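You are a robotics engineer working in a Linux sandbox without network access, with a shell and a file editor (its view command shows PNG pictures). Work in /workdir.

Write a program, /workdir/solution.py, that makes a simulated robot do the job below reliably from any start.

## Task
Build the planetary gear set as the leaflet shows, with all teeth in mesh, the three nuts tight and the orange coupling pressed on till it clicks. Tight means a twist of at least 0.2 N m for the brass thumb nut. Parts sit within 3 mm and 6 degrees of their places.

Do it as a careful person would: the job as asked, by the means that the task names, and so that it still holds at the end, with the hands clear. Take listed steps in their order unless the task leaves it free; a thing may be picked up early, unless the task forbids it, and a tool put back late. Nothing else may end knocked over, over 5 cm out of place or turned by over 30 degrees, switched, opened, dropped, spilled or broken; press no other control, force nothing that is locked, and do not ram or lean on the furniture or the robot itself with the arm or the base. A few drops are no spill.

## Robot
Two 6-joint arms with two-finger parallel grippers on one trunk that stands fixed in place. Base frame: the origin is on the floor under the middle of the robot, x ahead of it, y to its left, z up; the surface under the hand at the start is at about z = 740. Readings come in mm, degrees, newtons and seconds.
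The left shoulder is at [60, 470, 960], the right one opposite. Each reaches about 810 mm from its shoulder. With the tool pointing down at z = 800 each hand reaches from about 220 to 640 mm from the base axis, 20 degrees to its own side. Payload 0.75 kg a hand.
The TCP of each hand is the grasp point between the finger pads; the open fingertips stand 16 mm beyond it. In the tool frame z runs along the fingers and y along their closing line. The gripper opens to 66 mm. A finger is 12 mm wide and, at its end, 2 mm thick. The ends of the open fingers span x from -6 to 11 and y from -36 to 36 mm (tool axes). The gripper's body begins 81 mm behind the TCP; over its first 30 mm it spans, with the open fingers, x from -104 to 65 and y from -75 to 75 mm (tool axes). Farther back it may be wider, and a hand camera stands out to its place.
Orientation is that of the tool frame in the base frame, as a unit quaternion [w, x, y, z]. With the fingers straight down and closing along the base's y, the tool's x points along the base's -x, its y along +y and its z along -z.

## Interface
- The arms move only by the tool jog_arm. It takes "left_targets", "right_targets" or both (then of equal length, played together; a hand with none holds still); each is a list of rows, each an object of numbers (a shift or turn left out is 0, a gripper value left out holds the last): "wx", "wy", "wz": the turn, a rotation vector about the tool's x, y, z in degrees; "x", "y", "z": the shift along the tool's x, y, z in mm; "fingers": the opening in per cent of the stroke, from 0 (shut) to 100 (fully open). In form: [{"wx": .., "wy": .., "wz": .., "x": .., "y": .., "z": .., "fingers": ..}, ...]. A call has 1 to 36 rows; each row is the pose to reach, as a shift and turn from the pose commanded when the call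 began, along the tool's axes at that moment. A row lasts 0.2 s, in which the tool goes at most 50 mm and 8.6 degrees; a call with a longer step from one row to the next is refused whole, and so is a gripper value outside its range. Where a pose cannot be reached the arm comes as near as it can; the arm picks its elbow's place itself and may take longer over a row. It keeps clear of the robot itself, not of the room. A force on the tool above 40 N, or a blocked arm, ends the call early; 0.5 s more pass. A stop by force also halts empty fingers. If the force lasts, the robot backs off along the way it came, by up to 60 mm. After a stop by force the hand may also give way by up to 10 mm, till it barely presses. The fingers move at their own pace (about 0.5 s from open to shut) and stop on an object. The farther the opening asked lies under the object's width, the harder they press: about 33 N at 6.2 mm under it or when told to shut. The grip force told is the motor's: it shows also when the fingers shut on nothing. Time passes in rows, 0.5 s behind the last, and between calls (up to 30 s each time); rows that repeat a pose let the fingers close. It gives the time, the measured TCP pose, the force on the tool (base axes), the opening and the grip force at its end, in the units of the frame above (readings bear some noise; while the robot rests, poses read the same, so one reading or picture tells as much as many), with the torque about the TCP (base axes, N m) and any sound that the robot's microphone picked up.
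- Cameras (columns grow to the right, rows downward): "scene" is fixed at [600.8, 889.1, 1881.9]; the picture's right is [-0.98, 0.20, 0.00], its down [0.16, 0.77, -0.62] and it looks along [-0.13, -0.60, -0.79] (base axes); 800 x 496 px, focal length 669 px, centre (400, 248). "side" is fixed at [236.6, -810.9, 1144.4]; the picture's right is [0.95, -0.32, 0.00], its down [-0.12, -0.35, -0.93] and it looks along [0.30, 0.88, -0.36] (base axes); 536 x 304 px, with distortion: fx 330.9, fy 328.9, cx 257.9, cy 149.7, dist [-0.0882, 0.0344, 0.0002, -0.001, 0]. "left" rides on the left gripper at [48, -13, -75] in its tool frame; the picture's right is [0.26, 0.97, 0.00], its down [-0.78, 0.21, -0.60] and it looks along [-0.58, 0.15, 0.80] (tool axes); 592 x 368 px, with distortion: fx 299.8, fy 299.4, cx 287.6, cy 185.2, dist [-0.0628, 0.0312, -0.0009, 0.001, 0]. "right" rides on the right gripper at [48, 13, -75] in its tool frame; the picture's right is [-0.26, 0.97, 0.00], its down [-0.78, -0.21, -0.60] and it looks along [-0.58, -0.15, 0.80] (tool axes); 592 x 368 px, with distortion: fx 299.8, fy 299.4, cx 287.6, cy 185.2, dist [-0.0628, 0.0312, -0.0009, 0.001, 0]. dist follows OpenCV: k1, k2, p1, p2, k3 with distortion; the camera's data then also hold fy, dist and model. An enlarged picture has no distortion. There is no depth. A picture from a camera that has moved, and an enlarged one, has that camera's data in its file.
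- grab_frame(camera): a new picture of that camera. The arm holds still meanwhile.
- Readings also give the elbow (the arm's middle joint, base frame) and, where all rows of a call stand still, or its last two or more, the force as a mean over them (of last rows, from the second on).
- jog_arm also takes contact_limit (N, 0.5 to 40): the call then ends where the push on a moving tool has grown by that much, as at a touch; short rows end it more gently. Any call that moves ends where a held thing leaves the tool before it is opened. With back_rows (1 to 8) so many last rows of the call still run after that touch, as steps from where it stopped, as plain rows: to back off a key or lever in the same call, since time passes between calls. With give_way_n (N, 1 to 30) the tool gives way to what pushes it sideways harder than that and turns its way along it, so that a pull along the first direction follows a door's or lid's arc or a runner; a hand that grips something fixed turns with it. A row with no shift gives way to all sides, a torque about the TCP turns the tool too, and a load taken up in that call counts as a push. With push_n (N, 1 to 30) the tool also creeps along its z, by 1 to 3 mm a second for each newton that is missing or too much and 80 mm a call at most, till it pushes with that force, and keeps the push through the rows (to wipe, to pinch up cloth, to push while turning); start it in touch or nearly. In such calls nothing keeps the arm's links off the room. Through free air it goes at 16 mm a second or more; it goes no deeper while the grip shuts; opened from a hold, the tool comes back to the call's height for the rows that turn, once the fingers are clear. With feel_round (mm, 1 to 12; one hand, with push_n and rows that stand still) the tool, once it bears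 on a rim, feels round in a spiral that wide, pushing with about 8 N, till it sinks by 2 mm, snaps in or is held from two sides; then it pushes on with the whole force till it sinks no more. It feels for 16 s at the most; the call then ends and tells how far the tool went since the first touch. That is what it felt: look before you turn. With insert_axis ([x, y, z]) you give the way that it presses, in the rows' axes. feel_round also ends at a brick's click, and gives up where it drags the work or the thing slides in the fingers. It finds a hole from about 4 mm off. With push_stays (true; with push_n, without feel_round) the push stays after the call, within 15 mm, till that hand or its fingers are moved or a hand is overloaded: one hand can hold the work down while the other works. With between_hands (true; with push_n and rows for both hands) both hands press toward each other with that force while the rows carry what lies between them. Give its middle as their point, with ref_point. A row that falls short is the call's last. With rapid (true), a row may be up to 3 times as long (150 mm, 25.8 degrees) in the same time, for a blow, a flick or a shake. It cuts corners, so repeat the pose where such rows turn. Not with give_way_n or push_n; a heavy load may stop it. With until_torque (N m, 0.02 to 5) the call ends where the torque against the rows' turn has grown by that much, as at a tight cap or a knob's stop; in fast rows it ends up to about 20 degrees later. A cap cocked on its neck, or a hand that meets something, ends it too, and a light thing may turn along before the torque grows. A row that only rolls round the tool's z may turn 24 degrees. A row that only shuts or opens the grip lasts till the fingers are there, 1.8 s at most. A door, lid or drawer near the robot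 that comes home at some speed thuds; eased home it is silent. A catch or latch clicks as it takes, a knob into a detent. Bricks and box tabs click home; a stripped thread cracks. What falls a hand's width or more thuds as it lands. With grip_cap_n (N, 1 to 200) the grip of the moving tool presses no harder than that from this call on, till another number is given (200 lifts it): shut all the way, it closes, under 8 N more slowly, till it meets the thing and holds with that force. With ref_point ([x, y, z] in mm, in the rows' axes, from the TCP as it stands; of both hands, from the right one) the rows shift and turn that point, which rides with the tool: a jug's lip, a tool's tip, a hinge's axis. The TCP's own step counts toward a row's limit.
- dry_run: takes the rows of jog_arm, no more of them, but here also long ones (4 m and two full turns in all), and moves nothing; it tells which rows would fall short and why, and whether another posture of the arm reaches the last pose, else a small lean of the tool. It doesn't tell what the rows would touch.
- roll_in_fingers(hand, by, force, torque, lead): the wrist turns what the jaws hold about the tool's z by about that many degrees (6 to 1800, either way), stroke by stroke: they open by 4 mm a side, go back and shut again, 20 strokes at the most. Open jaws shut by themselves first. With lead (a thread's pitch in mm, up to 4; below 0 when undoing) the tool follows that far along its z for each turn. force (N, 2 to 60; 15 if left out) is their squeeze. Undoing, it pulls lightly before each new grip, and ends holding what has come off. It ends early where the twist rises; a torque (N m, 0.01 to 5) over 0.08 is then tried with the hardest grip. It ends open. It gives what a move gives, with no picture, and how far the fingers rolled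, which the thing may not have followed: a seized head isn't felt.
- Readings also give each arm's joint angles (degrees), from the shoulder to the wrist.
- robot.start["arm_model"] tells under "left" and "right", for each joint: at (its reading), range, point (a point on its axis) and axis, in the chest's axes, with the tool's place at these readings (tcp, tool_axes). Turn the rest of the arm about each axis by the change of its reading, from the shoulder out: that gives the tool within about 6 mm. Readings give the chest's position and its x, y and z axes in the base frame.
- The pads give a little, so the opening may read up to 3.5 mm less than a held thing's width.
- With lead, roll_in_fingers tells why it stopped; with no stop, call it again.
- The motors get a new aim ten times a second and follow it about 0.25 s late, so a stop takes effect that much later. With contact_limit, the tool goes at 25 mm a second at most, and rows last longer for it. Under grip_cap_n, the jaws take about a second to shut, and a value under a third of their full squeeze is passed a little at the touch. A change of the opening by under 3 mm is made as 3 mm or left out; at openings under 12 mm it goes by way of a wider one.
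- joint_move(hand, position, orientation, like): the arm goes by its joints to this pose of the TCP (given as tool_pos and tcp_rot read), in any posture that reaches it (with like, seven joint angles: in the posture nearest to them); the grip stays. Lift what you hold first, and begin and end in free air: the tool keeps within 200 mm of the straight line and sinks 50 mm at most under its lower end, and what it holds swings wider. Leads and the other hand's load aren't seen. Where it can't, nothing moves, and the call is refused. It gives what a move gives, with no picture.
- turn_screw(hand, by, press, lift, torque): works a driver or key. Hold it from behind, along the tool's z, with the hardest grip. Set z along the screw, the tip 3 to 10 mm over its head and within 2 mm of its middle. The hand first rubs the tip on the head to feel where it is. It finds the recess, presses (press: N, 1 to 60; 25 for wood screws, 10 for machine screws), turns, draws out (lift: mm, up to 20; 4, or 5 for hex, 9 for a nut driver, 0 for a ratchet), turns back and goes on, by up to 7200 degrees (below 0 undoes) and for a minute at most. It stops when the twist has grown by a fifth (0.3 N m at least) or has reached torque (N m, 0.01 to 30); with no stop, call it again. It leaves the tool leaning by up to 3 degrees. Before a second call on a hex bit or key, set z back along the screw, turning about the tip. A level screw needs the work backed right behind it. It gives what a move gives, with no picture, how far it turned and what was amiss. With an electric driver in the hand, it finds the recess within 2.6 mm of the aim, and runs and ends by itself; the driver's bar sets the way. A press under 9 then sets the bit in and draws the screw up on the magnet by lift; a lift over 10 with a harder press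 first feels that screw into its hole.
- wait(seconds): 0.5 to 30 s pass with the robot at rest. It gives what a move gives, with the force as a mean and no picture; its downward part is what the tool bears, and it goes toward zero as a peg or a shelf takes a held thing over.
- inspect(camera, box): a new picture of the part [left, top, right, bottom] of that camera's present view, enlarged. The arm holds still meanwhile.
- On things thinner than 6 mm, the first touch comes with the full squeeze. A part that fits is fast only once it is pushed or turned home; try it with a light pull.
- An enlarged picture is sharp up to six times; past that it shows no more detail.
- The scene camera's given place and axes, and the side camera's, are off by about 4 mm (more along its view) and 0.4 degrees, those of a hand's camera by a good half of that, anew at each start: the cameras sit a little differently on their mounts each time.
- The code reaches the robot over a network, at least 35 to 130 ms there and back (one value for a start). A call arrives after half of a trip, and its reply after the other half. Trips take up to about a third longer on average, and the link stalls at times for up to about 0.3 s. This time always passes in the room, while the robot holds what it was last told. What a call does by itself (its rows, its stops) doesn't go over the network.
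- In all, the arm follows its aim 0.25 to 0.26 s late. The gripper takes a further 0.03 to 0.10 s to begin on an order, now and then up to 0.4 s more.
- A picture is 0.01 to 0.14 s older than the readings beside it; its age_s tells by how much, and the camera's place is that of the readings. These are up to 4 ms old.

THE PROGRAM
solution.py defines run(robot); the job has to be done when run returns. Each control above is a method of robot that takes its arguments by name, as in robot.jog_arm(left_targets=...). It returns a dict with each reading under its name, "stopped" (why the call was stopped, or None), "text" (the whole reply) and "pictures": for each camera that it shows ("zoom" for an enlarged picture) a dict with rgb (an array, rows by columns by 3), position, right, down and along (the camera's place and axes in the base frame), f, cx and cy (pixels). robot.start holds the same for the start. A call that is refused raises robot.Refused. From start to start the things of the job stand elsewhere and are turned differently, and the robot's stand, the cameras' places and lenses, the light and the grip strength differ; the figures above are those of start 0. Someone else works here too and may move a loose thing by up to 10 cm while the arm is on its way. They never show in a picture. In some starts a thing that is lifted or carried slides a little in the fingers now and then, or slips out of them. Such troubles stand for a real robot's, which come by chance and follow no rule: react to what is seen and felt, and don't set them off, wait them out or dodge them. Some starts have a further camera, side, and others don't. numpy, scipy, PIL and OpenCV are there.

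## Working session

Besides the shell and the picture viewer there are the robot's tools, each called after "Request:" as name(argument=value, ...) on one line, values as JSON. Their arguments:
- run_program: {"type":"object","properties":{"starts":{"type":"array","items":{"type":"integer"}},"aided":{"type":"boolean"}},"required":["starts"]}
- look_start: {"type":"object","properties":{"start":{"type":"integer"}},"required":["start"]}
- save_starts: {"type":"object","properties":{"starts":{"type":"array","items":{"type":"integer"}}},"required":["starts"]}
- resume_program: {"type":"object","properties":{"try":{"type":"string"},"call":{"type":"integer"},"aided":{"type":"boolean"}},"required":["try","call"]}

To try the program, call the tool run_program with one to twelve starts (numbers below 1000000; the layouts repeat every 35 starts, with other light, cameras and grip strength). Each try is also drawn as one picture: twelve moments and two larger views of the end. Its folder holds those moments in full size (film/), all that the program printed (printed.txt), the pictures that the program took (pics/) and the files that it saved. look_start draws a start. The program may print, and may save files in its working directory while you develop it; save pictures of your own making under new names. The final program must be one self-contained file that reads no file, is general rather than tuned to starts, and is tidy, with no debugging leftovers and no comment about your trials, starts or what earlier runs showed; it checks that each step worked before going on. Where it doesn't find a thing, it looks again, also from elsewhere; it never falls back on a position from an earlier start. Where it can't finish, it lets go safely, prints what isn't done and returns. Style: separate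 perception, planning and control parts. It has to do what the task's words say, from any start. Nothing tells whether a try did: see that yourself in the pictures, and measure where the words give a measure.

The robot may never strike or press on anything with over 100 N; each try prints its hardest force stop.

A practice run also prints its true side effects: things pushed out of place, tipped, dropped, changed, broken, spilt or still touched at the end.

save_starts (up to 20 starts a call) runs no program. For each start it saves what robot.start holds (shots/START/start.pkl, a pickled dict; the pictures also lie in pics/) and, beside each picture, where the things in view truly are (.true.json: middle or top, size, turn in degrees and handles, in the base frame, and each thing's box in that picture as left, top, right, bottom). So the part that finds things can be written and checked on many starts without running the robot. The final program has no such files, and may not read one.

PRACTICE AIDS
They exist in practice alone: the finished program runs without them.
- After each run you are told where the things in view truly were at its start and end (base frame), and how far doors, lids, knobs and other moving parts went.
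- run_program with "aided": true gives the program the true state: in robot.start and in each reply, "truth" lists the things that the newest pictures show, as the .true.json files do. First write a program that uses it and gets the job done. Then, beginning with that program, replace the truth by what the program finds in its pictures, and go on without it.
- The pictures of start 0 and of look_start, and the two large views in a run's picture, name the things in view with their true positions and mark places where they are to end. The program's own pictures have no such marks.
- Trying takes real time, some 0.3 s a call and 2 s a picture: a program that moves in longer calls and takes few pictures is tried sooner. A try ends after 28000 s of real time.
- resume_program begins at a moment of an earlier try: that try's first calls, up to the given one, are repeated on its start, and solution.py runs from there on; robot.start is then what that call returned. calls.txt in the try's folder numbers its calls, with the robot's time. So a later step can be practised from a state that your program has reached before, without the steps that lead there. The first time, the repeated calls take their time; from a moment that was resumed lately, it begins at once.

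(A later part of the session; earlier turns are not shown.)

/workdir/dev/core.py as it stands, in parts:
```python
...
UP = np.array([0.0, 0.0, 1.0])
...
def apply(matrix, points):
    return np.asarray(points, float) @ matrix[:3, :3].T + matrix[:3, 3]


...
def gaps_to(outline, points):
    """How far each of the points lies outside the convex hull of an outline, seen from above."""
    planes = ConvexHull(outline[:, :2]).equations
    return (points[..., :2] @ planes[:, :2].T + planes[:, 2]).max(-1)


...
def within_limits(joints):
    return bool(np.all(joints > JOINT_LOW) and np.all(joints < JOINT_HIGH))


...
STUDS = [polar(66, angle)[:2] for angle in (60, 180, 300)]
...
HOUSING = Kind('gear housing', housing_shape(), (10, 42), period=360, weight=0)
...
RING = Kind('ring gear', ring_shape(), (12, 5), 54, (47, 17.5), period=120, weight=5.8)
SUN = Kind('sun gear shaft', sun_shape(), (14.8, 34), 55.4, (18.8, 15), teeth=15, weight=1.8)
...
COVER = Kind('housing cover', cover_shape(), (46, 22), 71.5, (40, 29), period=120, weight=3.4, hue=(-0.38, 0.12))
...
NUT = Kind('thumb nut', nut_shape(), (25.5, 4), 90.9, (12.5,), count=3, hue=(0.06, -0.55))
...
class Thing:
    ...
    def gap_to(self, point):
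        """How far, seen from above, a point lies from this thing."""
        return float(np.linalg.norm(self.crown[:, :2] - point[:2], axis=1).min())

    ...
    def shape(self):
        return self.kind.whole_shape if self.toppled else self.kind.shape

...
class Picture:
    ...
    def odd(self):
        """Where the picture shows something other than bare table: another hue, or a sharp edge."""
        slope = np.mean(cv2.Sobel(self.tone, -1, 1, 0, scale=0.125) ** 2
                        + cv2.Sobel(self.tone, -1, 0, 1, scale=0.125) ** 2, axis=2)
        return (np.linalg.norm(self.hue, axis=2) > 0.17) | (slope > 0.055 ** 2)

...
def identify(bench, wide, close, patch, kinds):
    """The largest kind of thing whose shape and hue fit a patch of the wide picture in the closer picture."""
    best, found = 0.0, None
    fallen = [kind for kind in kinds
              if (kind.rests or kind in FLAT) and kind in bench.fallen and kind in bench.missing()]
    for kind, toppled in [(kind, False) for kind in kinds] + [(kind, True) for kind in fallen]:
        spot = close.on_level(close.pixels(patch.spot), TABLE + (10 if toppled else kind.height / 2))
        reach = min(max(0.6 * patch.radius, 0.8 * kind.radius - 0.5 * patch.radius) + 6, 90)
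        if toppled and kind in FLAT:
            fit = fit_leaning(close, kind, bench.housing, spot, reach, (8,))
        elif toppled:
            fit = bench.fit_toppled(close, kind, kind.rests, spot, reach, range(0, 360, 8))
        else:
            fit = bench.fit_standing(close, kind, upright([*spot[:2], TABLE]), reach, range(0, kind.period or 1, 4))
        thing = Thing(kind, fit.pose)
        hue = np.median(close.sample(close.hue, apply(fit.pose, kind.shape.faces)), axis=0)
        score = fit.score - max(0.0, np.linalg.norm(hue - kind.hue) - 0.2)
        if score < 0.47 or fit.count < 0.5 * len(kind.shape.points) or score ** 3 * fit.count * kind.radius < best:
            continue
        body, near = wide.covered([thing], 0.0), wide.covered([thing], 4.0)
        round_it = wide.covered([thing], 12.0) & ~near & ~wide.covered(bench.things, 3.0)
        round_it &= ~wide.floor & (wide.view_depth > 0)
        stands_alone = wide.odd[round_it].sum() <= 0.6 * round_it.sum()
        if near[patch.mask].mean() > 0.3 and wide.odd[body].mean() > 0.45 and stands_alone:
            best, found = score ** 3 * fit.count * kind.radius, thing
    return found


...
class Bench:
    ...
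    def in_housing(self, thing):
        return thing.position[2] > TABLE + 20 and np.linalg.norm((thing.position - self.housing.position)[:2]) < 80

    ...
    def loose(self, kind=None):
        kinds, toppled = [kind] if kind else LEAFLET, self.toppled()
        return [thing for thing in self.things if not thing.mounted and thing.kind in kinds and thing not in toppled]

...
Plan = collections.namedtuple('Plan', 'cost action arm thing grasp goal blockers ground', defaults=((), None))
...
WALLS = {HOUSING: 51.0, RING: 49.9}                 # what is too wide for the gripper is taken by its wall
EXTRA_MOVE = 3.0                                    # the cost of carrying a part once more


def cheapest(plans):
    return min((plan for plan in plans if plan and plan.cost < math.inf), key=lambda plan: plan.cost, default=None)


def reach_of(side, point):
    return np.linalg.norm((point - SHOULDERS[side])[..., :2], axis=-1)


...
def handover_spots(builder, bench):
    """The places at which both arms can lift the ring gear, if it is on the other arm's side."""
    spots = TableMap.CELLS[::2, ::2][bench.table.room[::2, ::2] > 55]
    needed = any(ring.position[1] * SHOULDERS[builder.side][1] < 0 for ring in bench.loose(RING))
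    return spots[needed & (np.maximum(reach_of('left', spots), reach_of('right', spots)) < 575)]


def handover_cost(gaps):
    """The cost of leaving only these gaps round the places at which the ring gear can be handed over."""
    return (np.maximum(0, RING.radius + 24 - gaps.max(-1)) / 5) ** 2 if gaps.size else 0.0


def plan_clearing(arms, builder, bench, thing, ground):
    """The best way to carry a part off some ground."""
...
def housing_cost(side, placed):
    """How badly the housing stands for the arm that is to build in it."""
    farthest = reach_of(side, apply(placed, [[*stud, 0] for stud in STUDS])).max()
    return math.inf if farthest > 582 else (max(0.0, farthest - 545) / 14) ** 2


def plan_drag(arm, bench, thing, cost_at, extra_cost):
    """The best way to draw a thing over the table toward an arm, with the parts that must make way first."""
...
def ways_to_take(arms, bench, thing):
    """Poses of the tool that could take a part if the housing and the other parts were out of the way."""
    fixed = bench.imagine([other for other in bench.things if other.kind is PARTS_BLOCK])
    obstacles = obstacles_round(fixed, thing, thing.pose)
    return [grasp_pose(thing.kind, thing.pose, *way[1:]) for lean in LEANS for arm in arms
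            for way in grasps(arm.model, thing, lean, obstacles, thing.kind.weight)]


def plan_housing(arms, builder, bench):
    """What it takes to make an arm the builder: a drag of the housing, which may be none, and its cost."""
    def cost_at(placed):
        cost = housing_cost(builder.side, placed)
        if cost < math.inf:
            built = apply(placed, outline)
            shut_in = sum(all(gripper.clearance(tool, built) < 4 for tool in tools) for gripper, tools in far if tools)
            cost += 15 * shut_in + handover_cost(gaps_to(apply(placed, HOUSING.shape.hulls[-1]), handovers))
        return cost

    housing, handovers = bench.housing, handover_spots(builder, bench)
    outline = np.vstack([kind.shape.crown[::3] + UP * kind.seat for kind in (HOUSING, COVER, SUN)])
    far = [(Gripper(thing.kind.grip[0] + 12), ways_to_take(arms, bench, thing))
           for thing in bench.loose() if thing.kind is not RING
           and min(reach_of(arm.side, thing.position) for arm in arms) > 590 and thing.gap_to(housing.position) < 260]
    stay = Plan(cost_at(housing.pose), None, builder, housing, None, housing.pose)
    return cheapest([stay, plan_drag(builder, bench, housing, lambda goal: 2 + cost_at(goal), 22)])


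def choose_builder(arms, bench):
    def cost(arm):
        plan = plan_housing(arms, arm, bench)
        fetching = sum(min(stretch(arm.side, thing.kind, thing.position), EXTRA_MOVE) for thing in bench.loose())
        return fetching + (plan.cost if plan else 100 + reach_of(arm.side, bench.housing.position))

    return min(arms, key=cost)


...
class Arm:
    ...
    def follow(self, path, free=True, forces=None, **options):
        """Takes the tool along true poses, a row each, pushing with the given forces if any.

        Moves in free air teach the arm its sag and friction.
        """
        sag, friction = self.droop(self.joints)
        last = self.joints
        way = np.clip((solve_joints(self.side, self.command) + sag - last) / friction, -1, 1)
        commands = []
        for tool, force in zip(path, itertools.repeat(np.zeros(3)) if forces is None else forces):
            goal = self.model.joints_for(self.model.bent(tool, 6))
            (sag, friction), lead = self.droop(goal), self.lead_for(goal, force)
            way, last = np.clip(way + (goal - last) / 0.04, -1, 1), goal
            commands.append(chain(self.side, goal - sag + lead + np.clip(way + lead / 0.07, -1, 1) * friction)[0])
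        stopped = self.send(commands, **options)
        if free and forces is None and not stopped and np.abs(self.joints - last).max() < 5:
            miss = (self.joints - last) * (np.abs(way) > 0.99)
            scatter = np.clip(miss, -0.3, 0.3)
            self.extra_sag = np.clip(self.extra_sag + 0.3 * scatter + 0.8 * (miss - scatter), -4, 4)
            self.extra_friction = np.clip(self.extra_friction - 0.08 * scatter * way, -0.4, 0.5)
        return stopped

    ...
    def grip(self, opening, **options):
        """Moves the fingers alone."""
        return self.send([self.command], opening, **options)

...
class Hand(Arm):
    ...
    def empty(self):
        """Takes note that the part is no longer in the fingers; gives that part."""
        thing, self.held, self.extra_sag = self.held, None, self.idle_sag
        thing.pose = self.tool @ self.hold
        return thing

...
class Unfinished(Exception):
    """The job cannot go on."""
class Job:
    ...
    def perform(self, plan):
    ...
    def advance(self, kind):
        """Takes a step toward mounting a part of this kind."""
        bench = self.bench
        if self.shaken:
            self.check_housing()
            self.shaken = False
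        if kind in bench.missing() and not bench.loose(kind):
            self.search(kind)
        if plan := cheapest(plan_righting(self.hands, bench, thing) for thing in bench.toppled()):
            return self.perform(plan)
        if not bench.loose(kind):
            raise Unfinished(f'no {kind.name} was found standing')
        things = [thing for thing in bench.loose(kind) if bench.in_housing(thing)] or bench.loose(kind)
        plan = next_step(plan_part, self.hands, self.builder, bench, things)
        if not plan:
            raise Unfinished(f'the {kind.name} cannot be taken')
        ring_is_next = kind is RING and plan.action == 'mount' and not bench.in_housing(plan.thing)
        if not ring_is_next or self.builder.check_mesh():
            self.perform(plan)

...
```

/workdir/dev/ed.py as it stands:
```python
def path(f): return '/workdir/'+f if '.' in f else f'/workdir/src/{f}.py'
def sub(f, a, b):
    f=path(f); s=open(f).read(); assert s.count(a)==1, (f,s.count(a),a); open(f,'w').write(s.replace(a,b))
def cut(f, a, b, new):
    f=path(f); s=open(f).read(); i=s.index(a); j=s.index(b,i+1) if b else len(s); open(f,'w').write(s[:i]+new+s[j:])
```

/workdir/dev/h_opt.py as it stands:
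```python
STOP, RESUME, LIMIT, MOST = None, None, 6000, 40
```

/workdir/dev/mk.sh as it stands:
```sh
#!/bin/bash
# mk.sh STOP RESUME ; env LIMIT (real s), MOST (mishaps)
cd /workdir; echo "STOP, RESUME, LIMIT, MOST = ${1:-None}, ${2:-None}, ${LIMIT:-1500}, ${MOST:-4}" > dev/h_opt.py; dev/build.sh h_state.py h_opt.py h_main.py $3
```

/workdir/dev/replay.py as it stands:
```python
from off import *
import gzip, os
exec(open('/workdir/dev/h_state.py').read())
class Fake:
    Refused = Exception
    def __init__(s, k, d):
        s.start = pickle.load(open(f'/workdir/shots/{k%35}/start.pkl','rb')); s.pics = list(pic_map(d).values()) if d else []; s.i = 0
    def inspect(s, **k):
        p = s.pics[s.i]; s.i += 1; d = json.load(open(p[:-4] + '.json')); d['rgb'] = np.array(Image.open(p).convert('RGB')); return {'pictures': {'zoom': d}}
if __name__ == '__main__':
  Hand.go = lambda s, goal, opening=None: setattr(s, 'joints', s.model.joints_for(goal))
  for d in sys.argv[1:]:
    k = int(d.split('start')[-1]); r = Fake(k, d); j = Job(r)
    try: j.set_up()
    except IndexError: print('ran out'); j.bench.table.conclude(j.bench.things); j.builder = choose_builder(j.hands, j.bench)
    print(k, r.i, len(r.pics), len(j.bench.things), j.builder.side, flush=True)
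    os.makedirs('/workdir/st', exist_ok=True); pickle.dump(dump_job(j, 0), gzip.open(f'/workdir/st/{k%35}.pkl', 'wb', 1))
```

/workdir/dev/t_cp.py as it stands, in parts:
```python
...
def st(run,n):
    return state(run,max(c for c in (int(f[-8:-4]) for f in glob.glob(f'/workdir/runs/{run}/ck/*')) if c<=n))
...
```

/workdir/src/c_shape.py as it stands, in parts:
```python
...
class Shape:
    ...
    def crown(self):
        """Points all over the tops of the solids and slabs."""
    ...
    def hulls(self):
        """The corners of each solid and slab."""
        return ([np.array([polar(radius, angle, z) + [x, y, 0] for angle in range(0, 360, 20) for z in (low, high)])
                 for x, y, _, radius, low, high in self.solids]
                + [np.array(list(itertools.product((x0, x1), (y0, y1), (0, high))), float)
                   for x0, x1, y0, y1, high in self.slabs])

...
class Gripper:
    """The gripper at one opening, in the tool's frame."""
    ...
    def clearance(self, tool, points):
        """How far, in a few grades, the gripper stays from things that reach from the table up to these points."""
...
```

View /workdir/v/t.png

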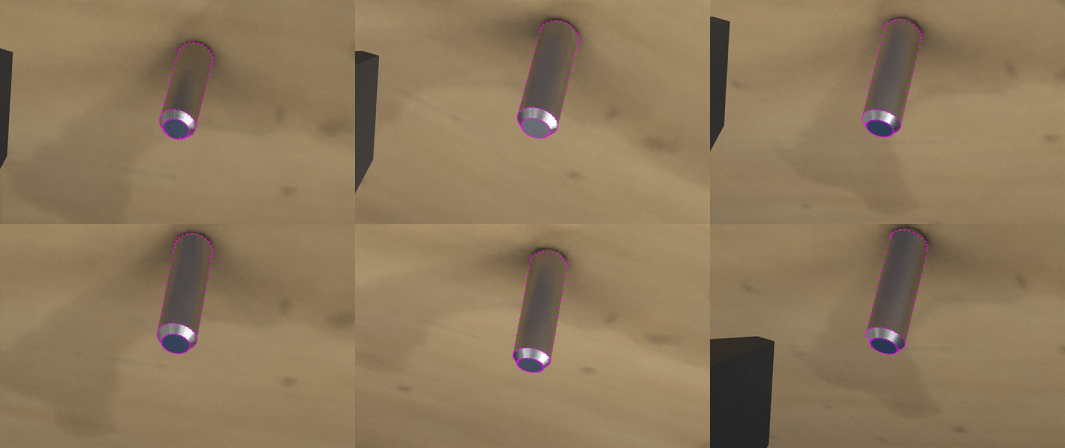

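```bash
cd /workdir/dev; cat > e.py <<'EOF'
from ed import *
sub('g_find',"""        if near[patch.mask].mean() > 0.3 and wide.odd[body].mean() > 0.45 and stands_alone:
""","""        stands_out = wide.odd[body].mean() > (0.2 if fit.score > 0.65 else 0.45)       # steel mirrors the table
        if near[patch.mask].mean() > 0.3 and stands_out and stands_alone:
""")
sub('k_hand',"""        thing, self.held, self.extra_sag = self.held, None, self.idle_sag
""","""        thing, self.held = self.held, None
        most = 0.2 * thing.kind.weight              # of the joints' sag that its weight can have caused
        self.extra_sag = self.extra_sag - np.clip(self.extra_sag - self.idle_sag, -most, most)
""")
sub('j_arm',"        if free and forces is None and not stopped and np.abs(self.joints - last).max() < 5:",
"        if free and forces is None and not stopped and within_limits(last) and np.abs(self.joints - last).max() < 5:")
cut('i_plan','def plan_housing(','def choose_builder(','''def far_parts(arms, bench):
    """The parts near the housing that only a leaning hand reaches, each with the ways to take it."""
    return {thing: ways_to_take(arms, bench, thing) for thing in bench.loose()
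            if thing.kind is not RING and thing.gap_to(bench.housing.position) < 260
            and min(reach_of(arm.side, thing.position) for arm in arms) > 590}


def shut_in(far, placed):
    """Those of the far parts that the gear set keeps the hands from, once it is built at this place."""
    built = apply(placed, BUILT)
    return [thing for thing, tools in far.items()
            if tools and all(Gripper(thing.kind.grip[0] + 12).clearance(tool, built) < 4 for tool in tools)]


def plan_fetching(arms, builder, bench):
    """The best way to get a part from behind the housing while that can still be done."""
    return cheapest(plan_clearing(arms, builder, bench, thing, thing.crown)
                    for thing in shut_in(far_parts(arms, bench), bench.housing.pose) if not bench.in_housing(thing))


def plan_housing(arms, builder, bench):
    """What it takes to make an arm the builder: a drag of the housing, which may be none, and its cost."""
    def cost_at(placed):
        cost = housing_cost(builder.side, placed)
        if cost < math.inf:
            plate = apply(placed, HOUSING.shape.hulls[-1])
            cost += 15 * len(shut_in(far, placed)) + handover_cost(gaps_to(plate, handovers))
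        return cost

    housing, handovers, far = bench.housing, handover_spots(builder, bench), far_parts(arms, bench)
    stay = Plan(cost_at(housing.pose), None, builder, housing, None, housing.pose)
    return cheapest([stay, plan_drag(builder, bench, housing, lambda goal: 2 + cost_at(goal), 22)])


''')
sub('i_plan',"# the cost of carrying a part once more\n","""# the cost of carrying a part once more
BUILT = np.vstack([kind.shape.crown[::3] + UP * kind.seat for kind in (HOUSING, COVER, SUN)]
                  + [NUT.shape.crown[::2] + [*stud, NUT.seat] for stud in STUDS])       # the finished set's outline
""")
sub('l_job',"""        if not bench.loose(kind):
            raise Unfinished(f'no {kind.name} was found standing')
""","""        if kind in (RING, NUT) and (plan := plan_fetching(self.hands, self.builder, bench)):
            return self.perform(plan)
        if not bench.loose(kind):
            raise Unfinished(f'no {kind.name} was found standing')
""")
EOF
python e.py; ./build.sh; cat plansim.py; sed -n '/^class Gripper/,$p' ../src/c_shape.py
```

```text
from replay import *
import time
notes = []
def follow(s, path, free=True, forces=None, **o):
    w = s.held.kind.weight if s.held else 0; bad = set(); last = s.joints
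    for t in path:
        q = s.model.joints_for(t)
        if not s.model.reaches(t): bad.add('lim%d' % np.argmax((q < JOINT_LOW) | (q > JOINT_HIGH)))
        if shoulder_load(s.side, q, w) > 11.6: bad.add('load')
        if np.abs(q - last).max() > 14: bad.add('jump%d' % np.abs(q - last).argmax())
        last = q
        pts = np.vstack([s.bench.obstacles(s.held, G.target), s.bench.table.clutter])
        if G.check and Gripper(66 if not s.held else s.held.kind.grip[0]).clearance(t, pts) < 2: bad.add('close')
        if s.held and len(s.bench.table.clutter):
            B = apply(t @ s.hold, s.held.kind.bounds); c = s.bench.table.clutter
            if np.any((np.linalg.norm(B[:, None, :2] - c[:, :2], axis=2) < 8)): bad.add('clutter')
    s.joints = last; G.rows += len(path)
    if bad: notes.append('!' + ','.join(bad))
class G: target = None; check = True; rows = 0
Arm.follow = follow; Arm.anchor = lambda s: None; Arm.look = lambda s, *a: None; Hand.stopped = lambda s, r: r
def take(s, thing, grasp):
    G.target = thing; s.hover(thing, grasp); t = grasp_pose(thing.kind, thing.pose, *grasp[1:]); s.joints = s.model.joints_for(t); s.held = thing; s.hold = inverse(t) @ thing.pose
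    s.joints = s.model.joints_for(within_reach(s.model, shifted(t, UP * 35), thing.kind.weight))
def put(s, goal, h):
    s.travel(s.over(goal, h)); t = s.held; t.pose = goal; s.joints = s.model.joints_for(within_reach(s.model, s.over(goal, 70))); s.held = None; return t
def nm(t): return t.kind.name.split()[0][:4] if t.kind in (RING, SUN, LARGE_BEARING, SMALL_BEARING) else t.kind.name.split()[-1][:4]
def carry(s, m):
    notes.append('%s:carry-%s(%.0f>%.0f c%.1f l%d)' % (s.side[0], nm(m.thing), reach_of(s.side, m.thing.position), reach_of(s.side, m.goal[:3, 3]), m.cost, m.grasp.lean)); take(s, m.thing, m.grasp); put(s, m.goal, 25)
def mount(s, m):
    if m.cost > 2.5 or s is not G.job.builder: notes.append('%s:%s(%.0f c%.1f l%d)' % (s.side[0], nm(m.thing), reach_of(s.side, m.thing.position), m.cost, m.grasp.lean))
    take(s, m.thing, m.grasp); s.bench.set_mounted(put(s, m.goal, m.thing.kind.catches[0] + 7))
Hand.carry = carry; Builder.mount = mount
odrag = Job.drag
def drag(j, p):
    notes.append('%s:DRAG-%s(%.0f>%.0f c%.1f l%d)' % (p.arm.side[0], nm(p.thing), reach_of(p.arm.side, p.thing.position), reach_of(p.arm.side, p.goal[:3, 3]), p.cost, p.grasp.lean))
    G.target = p.thing; p.arm.hover(p.thing, p.grasp)
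    if p.thing is j.bench.housing: j.bench.place_housing(p.goal)
    else: p.thing.pose = p.goal
def rake(s, m):
    notes.append('%s:RAKE(c%.1f l%d)' % (s.side[0], m.cost, m.grasp.lean)); m.thing.pose = shifted(m.thing.pose, polar(-40, m.grasp.heading))
Hand.rake = rake; Job.drag = drag; Builder.check_mesh = lambda s: True
if __name__ == '__main__':
  for k in map(int, sys.argv[1:]):
    j = G.job = Job(Fake(k, None)); load_job(j, pickle.load(gzip.open(f'/workdir/st/{k}.pkl'))); notes.clear(); t0 = time.time(); G.rows = 0
    old, j.bench.things = j.bench.things, [t for t in j.bench.things if t.mounted]
    for t in old: t.mounted or j.bench.add(t)
    Job.search = lambda s, kind: s.bench.things.append(Thing(kind, upright([400, 600, TABLE])))
    j.bench.table.conclude(j.bench.things); j.builder = choose_builder(j.hands, j.bench); im = map_image(j.bench, 2)
    try: j.build(); end = 'OK'
    except Unfinished as e: end = 'FAIL ' + str(e)
    pickle.dump(dump_job(j, 0), gzip.open(f'/tmp/end{k}.pkl', 'wb', 1)); cv2.imwrite(f'/workdir/v/p{k}.png', np.hstack([im, map_image(j.bench, 2)]))
    print(k, j.builder.side, end, '%.0fs' % (time.time() - t0), G.rows, ' '.join(notes), flush=True)
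class Gripper:
    """The gripper at one opening, in the tool's frame."""

    FINGER = Block((TIP, -2, 8, 0, 2), (-39, -22, 20, 7, 25), (-54, -27, 29, 7, 27), (-81, -22, 24, 7, 27))
    BODY = (Block((-76, -26, 28, -77, 77), (-105, -33, 35, -77, 77)),                 # the fingers' rail
            Block((-81, -108, 35, -28, 28), (-200, -108, 35, -28, 28)),               # the motor and its bracket
            Block((-64, 35, 68, -28, 28), (-90, 35, 68, -28, 28)))                    # the camera
    PINCH = np.array([3.0, 0.0, TIP - 3])            # the middle of the fingertips' hold
    UNDERSIDE = np.array([(3, y, TIP) for y in (-25, 25)] + [(x, y, -76) for x in (-26, 28) for y in (-77, 0, 77)]
                         + [(x, y, z) for x, z in ((68, -64), (-108, -81), (-65, -81)) for y in (-28, 28)], float)

    def __init__(self, opening):
        self.opening = opening

    def fingers_meet(self, points, rays, margin):
        out = np.array([0, self.opening / 2, 0])
        return (self.FINGER.meets(points - out, rays, margin)
                | self.FINGER.meets(points * [1, -1, 1] - out, rays * [1, -1, 1], margin))

    def hides(self, points, eye):
        return self.fingers_meet(points, eye - points, 0.8)

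    def clearance(self, tool, points):
        """How far, in a few grades, the gripper stays from things that reach from the table up to these points."""
        points, down = apply(inverse(tool), points), -300 * tool[2, :3]
        headroom = apply(tool, self.UNDERSIDE[2:])[:, 2].min() - TABLE
        for margin in (7.0, 4.0, 2.0, 0.7):
            met = [block.meets(points, down, 1.5 * margin + 3) for block in self.BODY]
            points = points[np.any(met, axis=0) | self.fingers_meet(points, down, margin)]
            if not len(points) and headroom > 1.5 * margin + 3:
                return margin
        return 0.0
```

```bash
cd /workdir/dev; ls ../st | wc -l; export OMP_NUM_THREADS=1; (timeout 560 python plansim.py $(seq 0 17) > /tmp/ps_a.txt 2>&1 &  timeout 560 python plansim.py $(seq 18 34) > /tmp/ps_b.txt 2>&1; wait); cat /tmp/ps_a.txt /tmp/ps_b.txt | awk '{n=0; for(i=6;i<=NF;i++) if($i~/carry|DRAG/) n++; printf "%s %s %s %s moves%d | ",$1,$2,$3,$4,n} END{print ""}'; grep -E "FAIL|Error" /tmp/ps_?.txt | cut -c1-600; grep -E "^1 " /tmp/ps_a.txt
```

```text
35
0 left OK 49s moves12 | 1 left OK 49s moves11 | 2 left OK 36s moves12 | 3 right OK 34s moves16 | 4 left OK 50s moves12 | 5 right OK 25s moves8 | 6 left OK 57s moves15 | 7 left OK 38s moves10 | 8 left OK 55s moves14 | 9 left OK 20s moves5 | 10 left OK 54s moves11 | 11 left OK 37s moves8 | 12 left OK 33s moves9 | 18 left OK 47s moves15 | 19 left OK 51s moves17 | 20 left OK 25s moves9 | 21 left OK 54s moves10 | 22 left OK 55s moves12 | 23 left OK 52s moves15 | 24 left OK 44s moves11 | 25 right OK 35s moves12 | 26 right OK 36s moves12 | 27 left OK 62s moves15 | 28 right OK 34s moves13 | 29 left OK 43s moves11 | 
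1 left OK 49s 1518 l:carry-gear(361>332 c0.2 l0) l:carry-bush(416>394 c0.6 l0) l:DRAG-hous(521>482 c4.0 l0) l:larg(318 c4.0 l0) l:bush(638 c2.7 l18) r:DRAG-ring(635>499 c19.4 l0) r:carry-cove(472>294 c3.9 l0) r:carry-ring(499>492 c9.4 l0) l:ring(546 c5.2 l18) r:carry-top(409>523 c3.6 l0) r:carry-cove(294>519 c4.0 l0) r:carry-smal(617>505 c8.5 l12) l:smal(541 c4.0 l0) l:carry-nut(675>555 c7.7 l24) r:carry-coup(325>496 c3.0 l0)
```

```bash
cd /workdir/dev; cat > t_a.py <<'EOF'
from t_cp import *
import time
for n in (357,588):
  j=st('052_start106',n); b=j.bench; t0=time.time(); p=plan_fetching(j.hands,j.builder,b); print(n,p and (p.arm.side,p.thing.kind.name,p.grasp,p.goal[:3,3]),time.time()-t0)
EOF
OMP_NUM_THREADS=1 python t_a.py; cd ..; LIMIT=6000 MOST=40 dev/mk.sh None None
```

```text
357 ('left', 'thumb nut', Grasp(cost=np.float64(4.786755120893966), heading=np.float64(-36.81548968509327), lean=24, side=0), array([400.,  30., 740.])) 0.549957275390625
588 ('left', 'thumb nut', Grasp(cost=np.float64(5.655153787539134), heading=np.float64(-66.81548968509327), lean=30, side=0), array([400.,  30., 740.])) 0.7439498901367188
```

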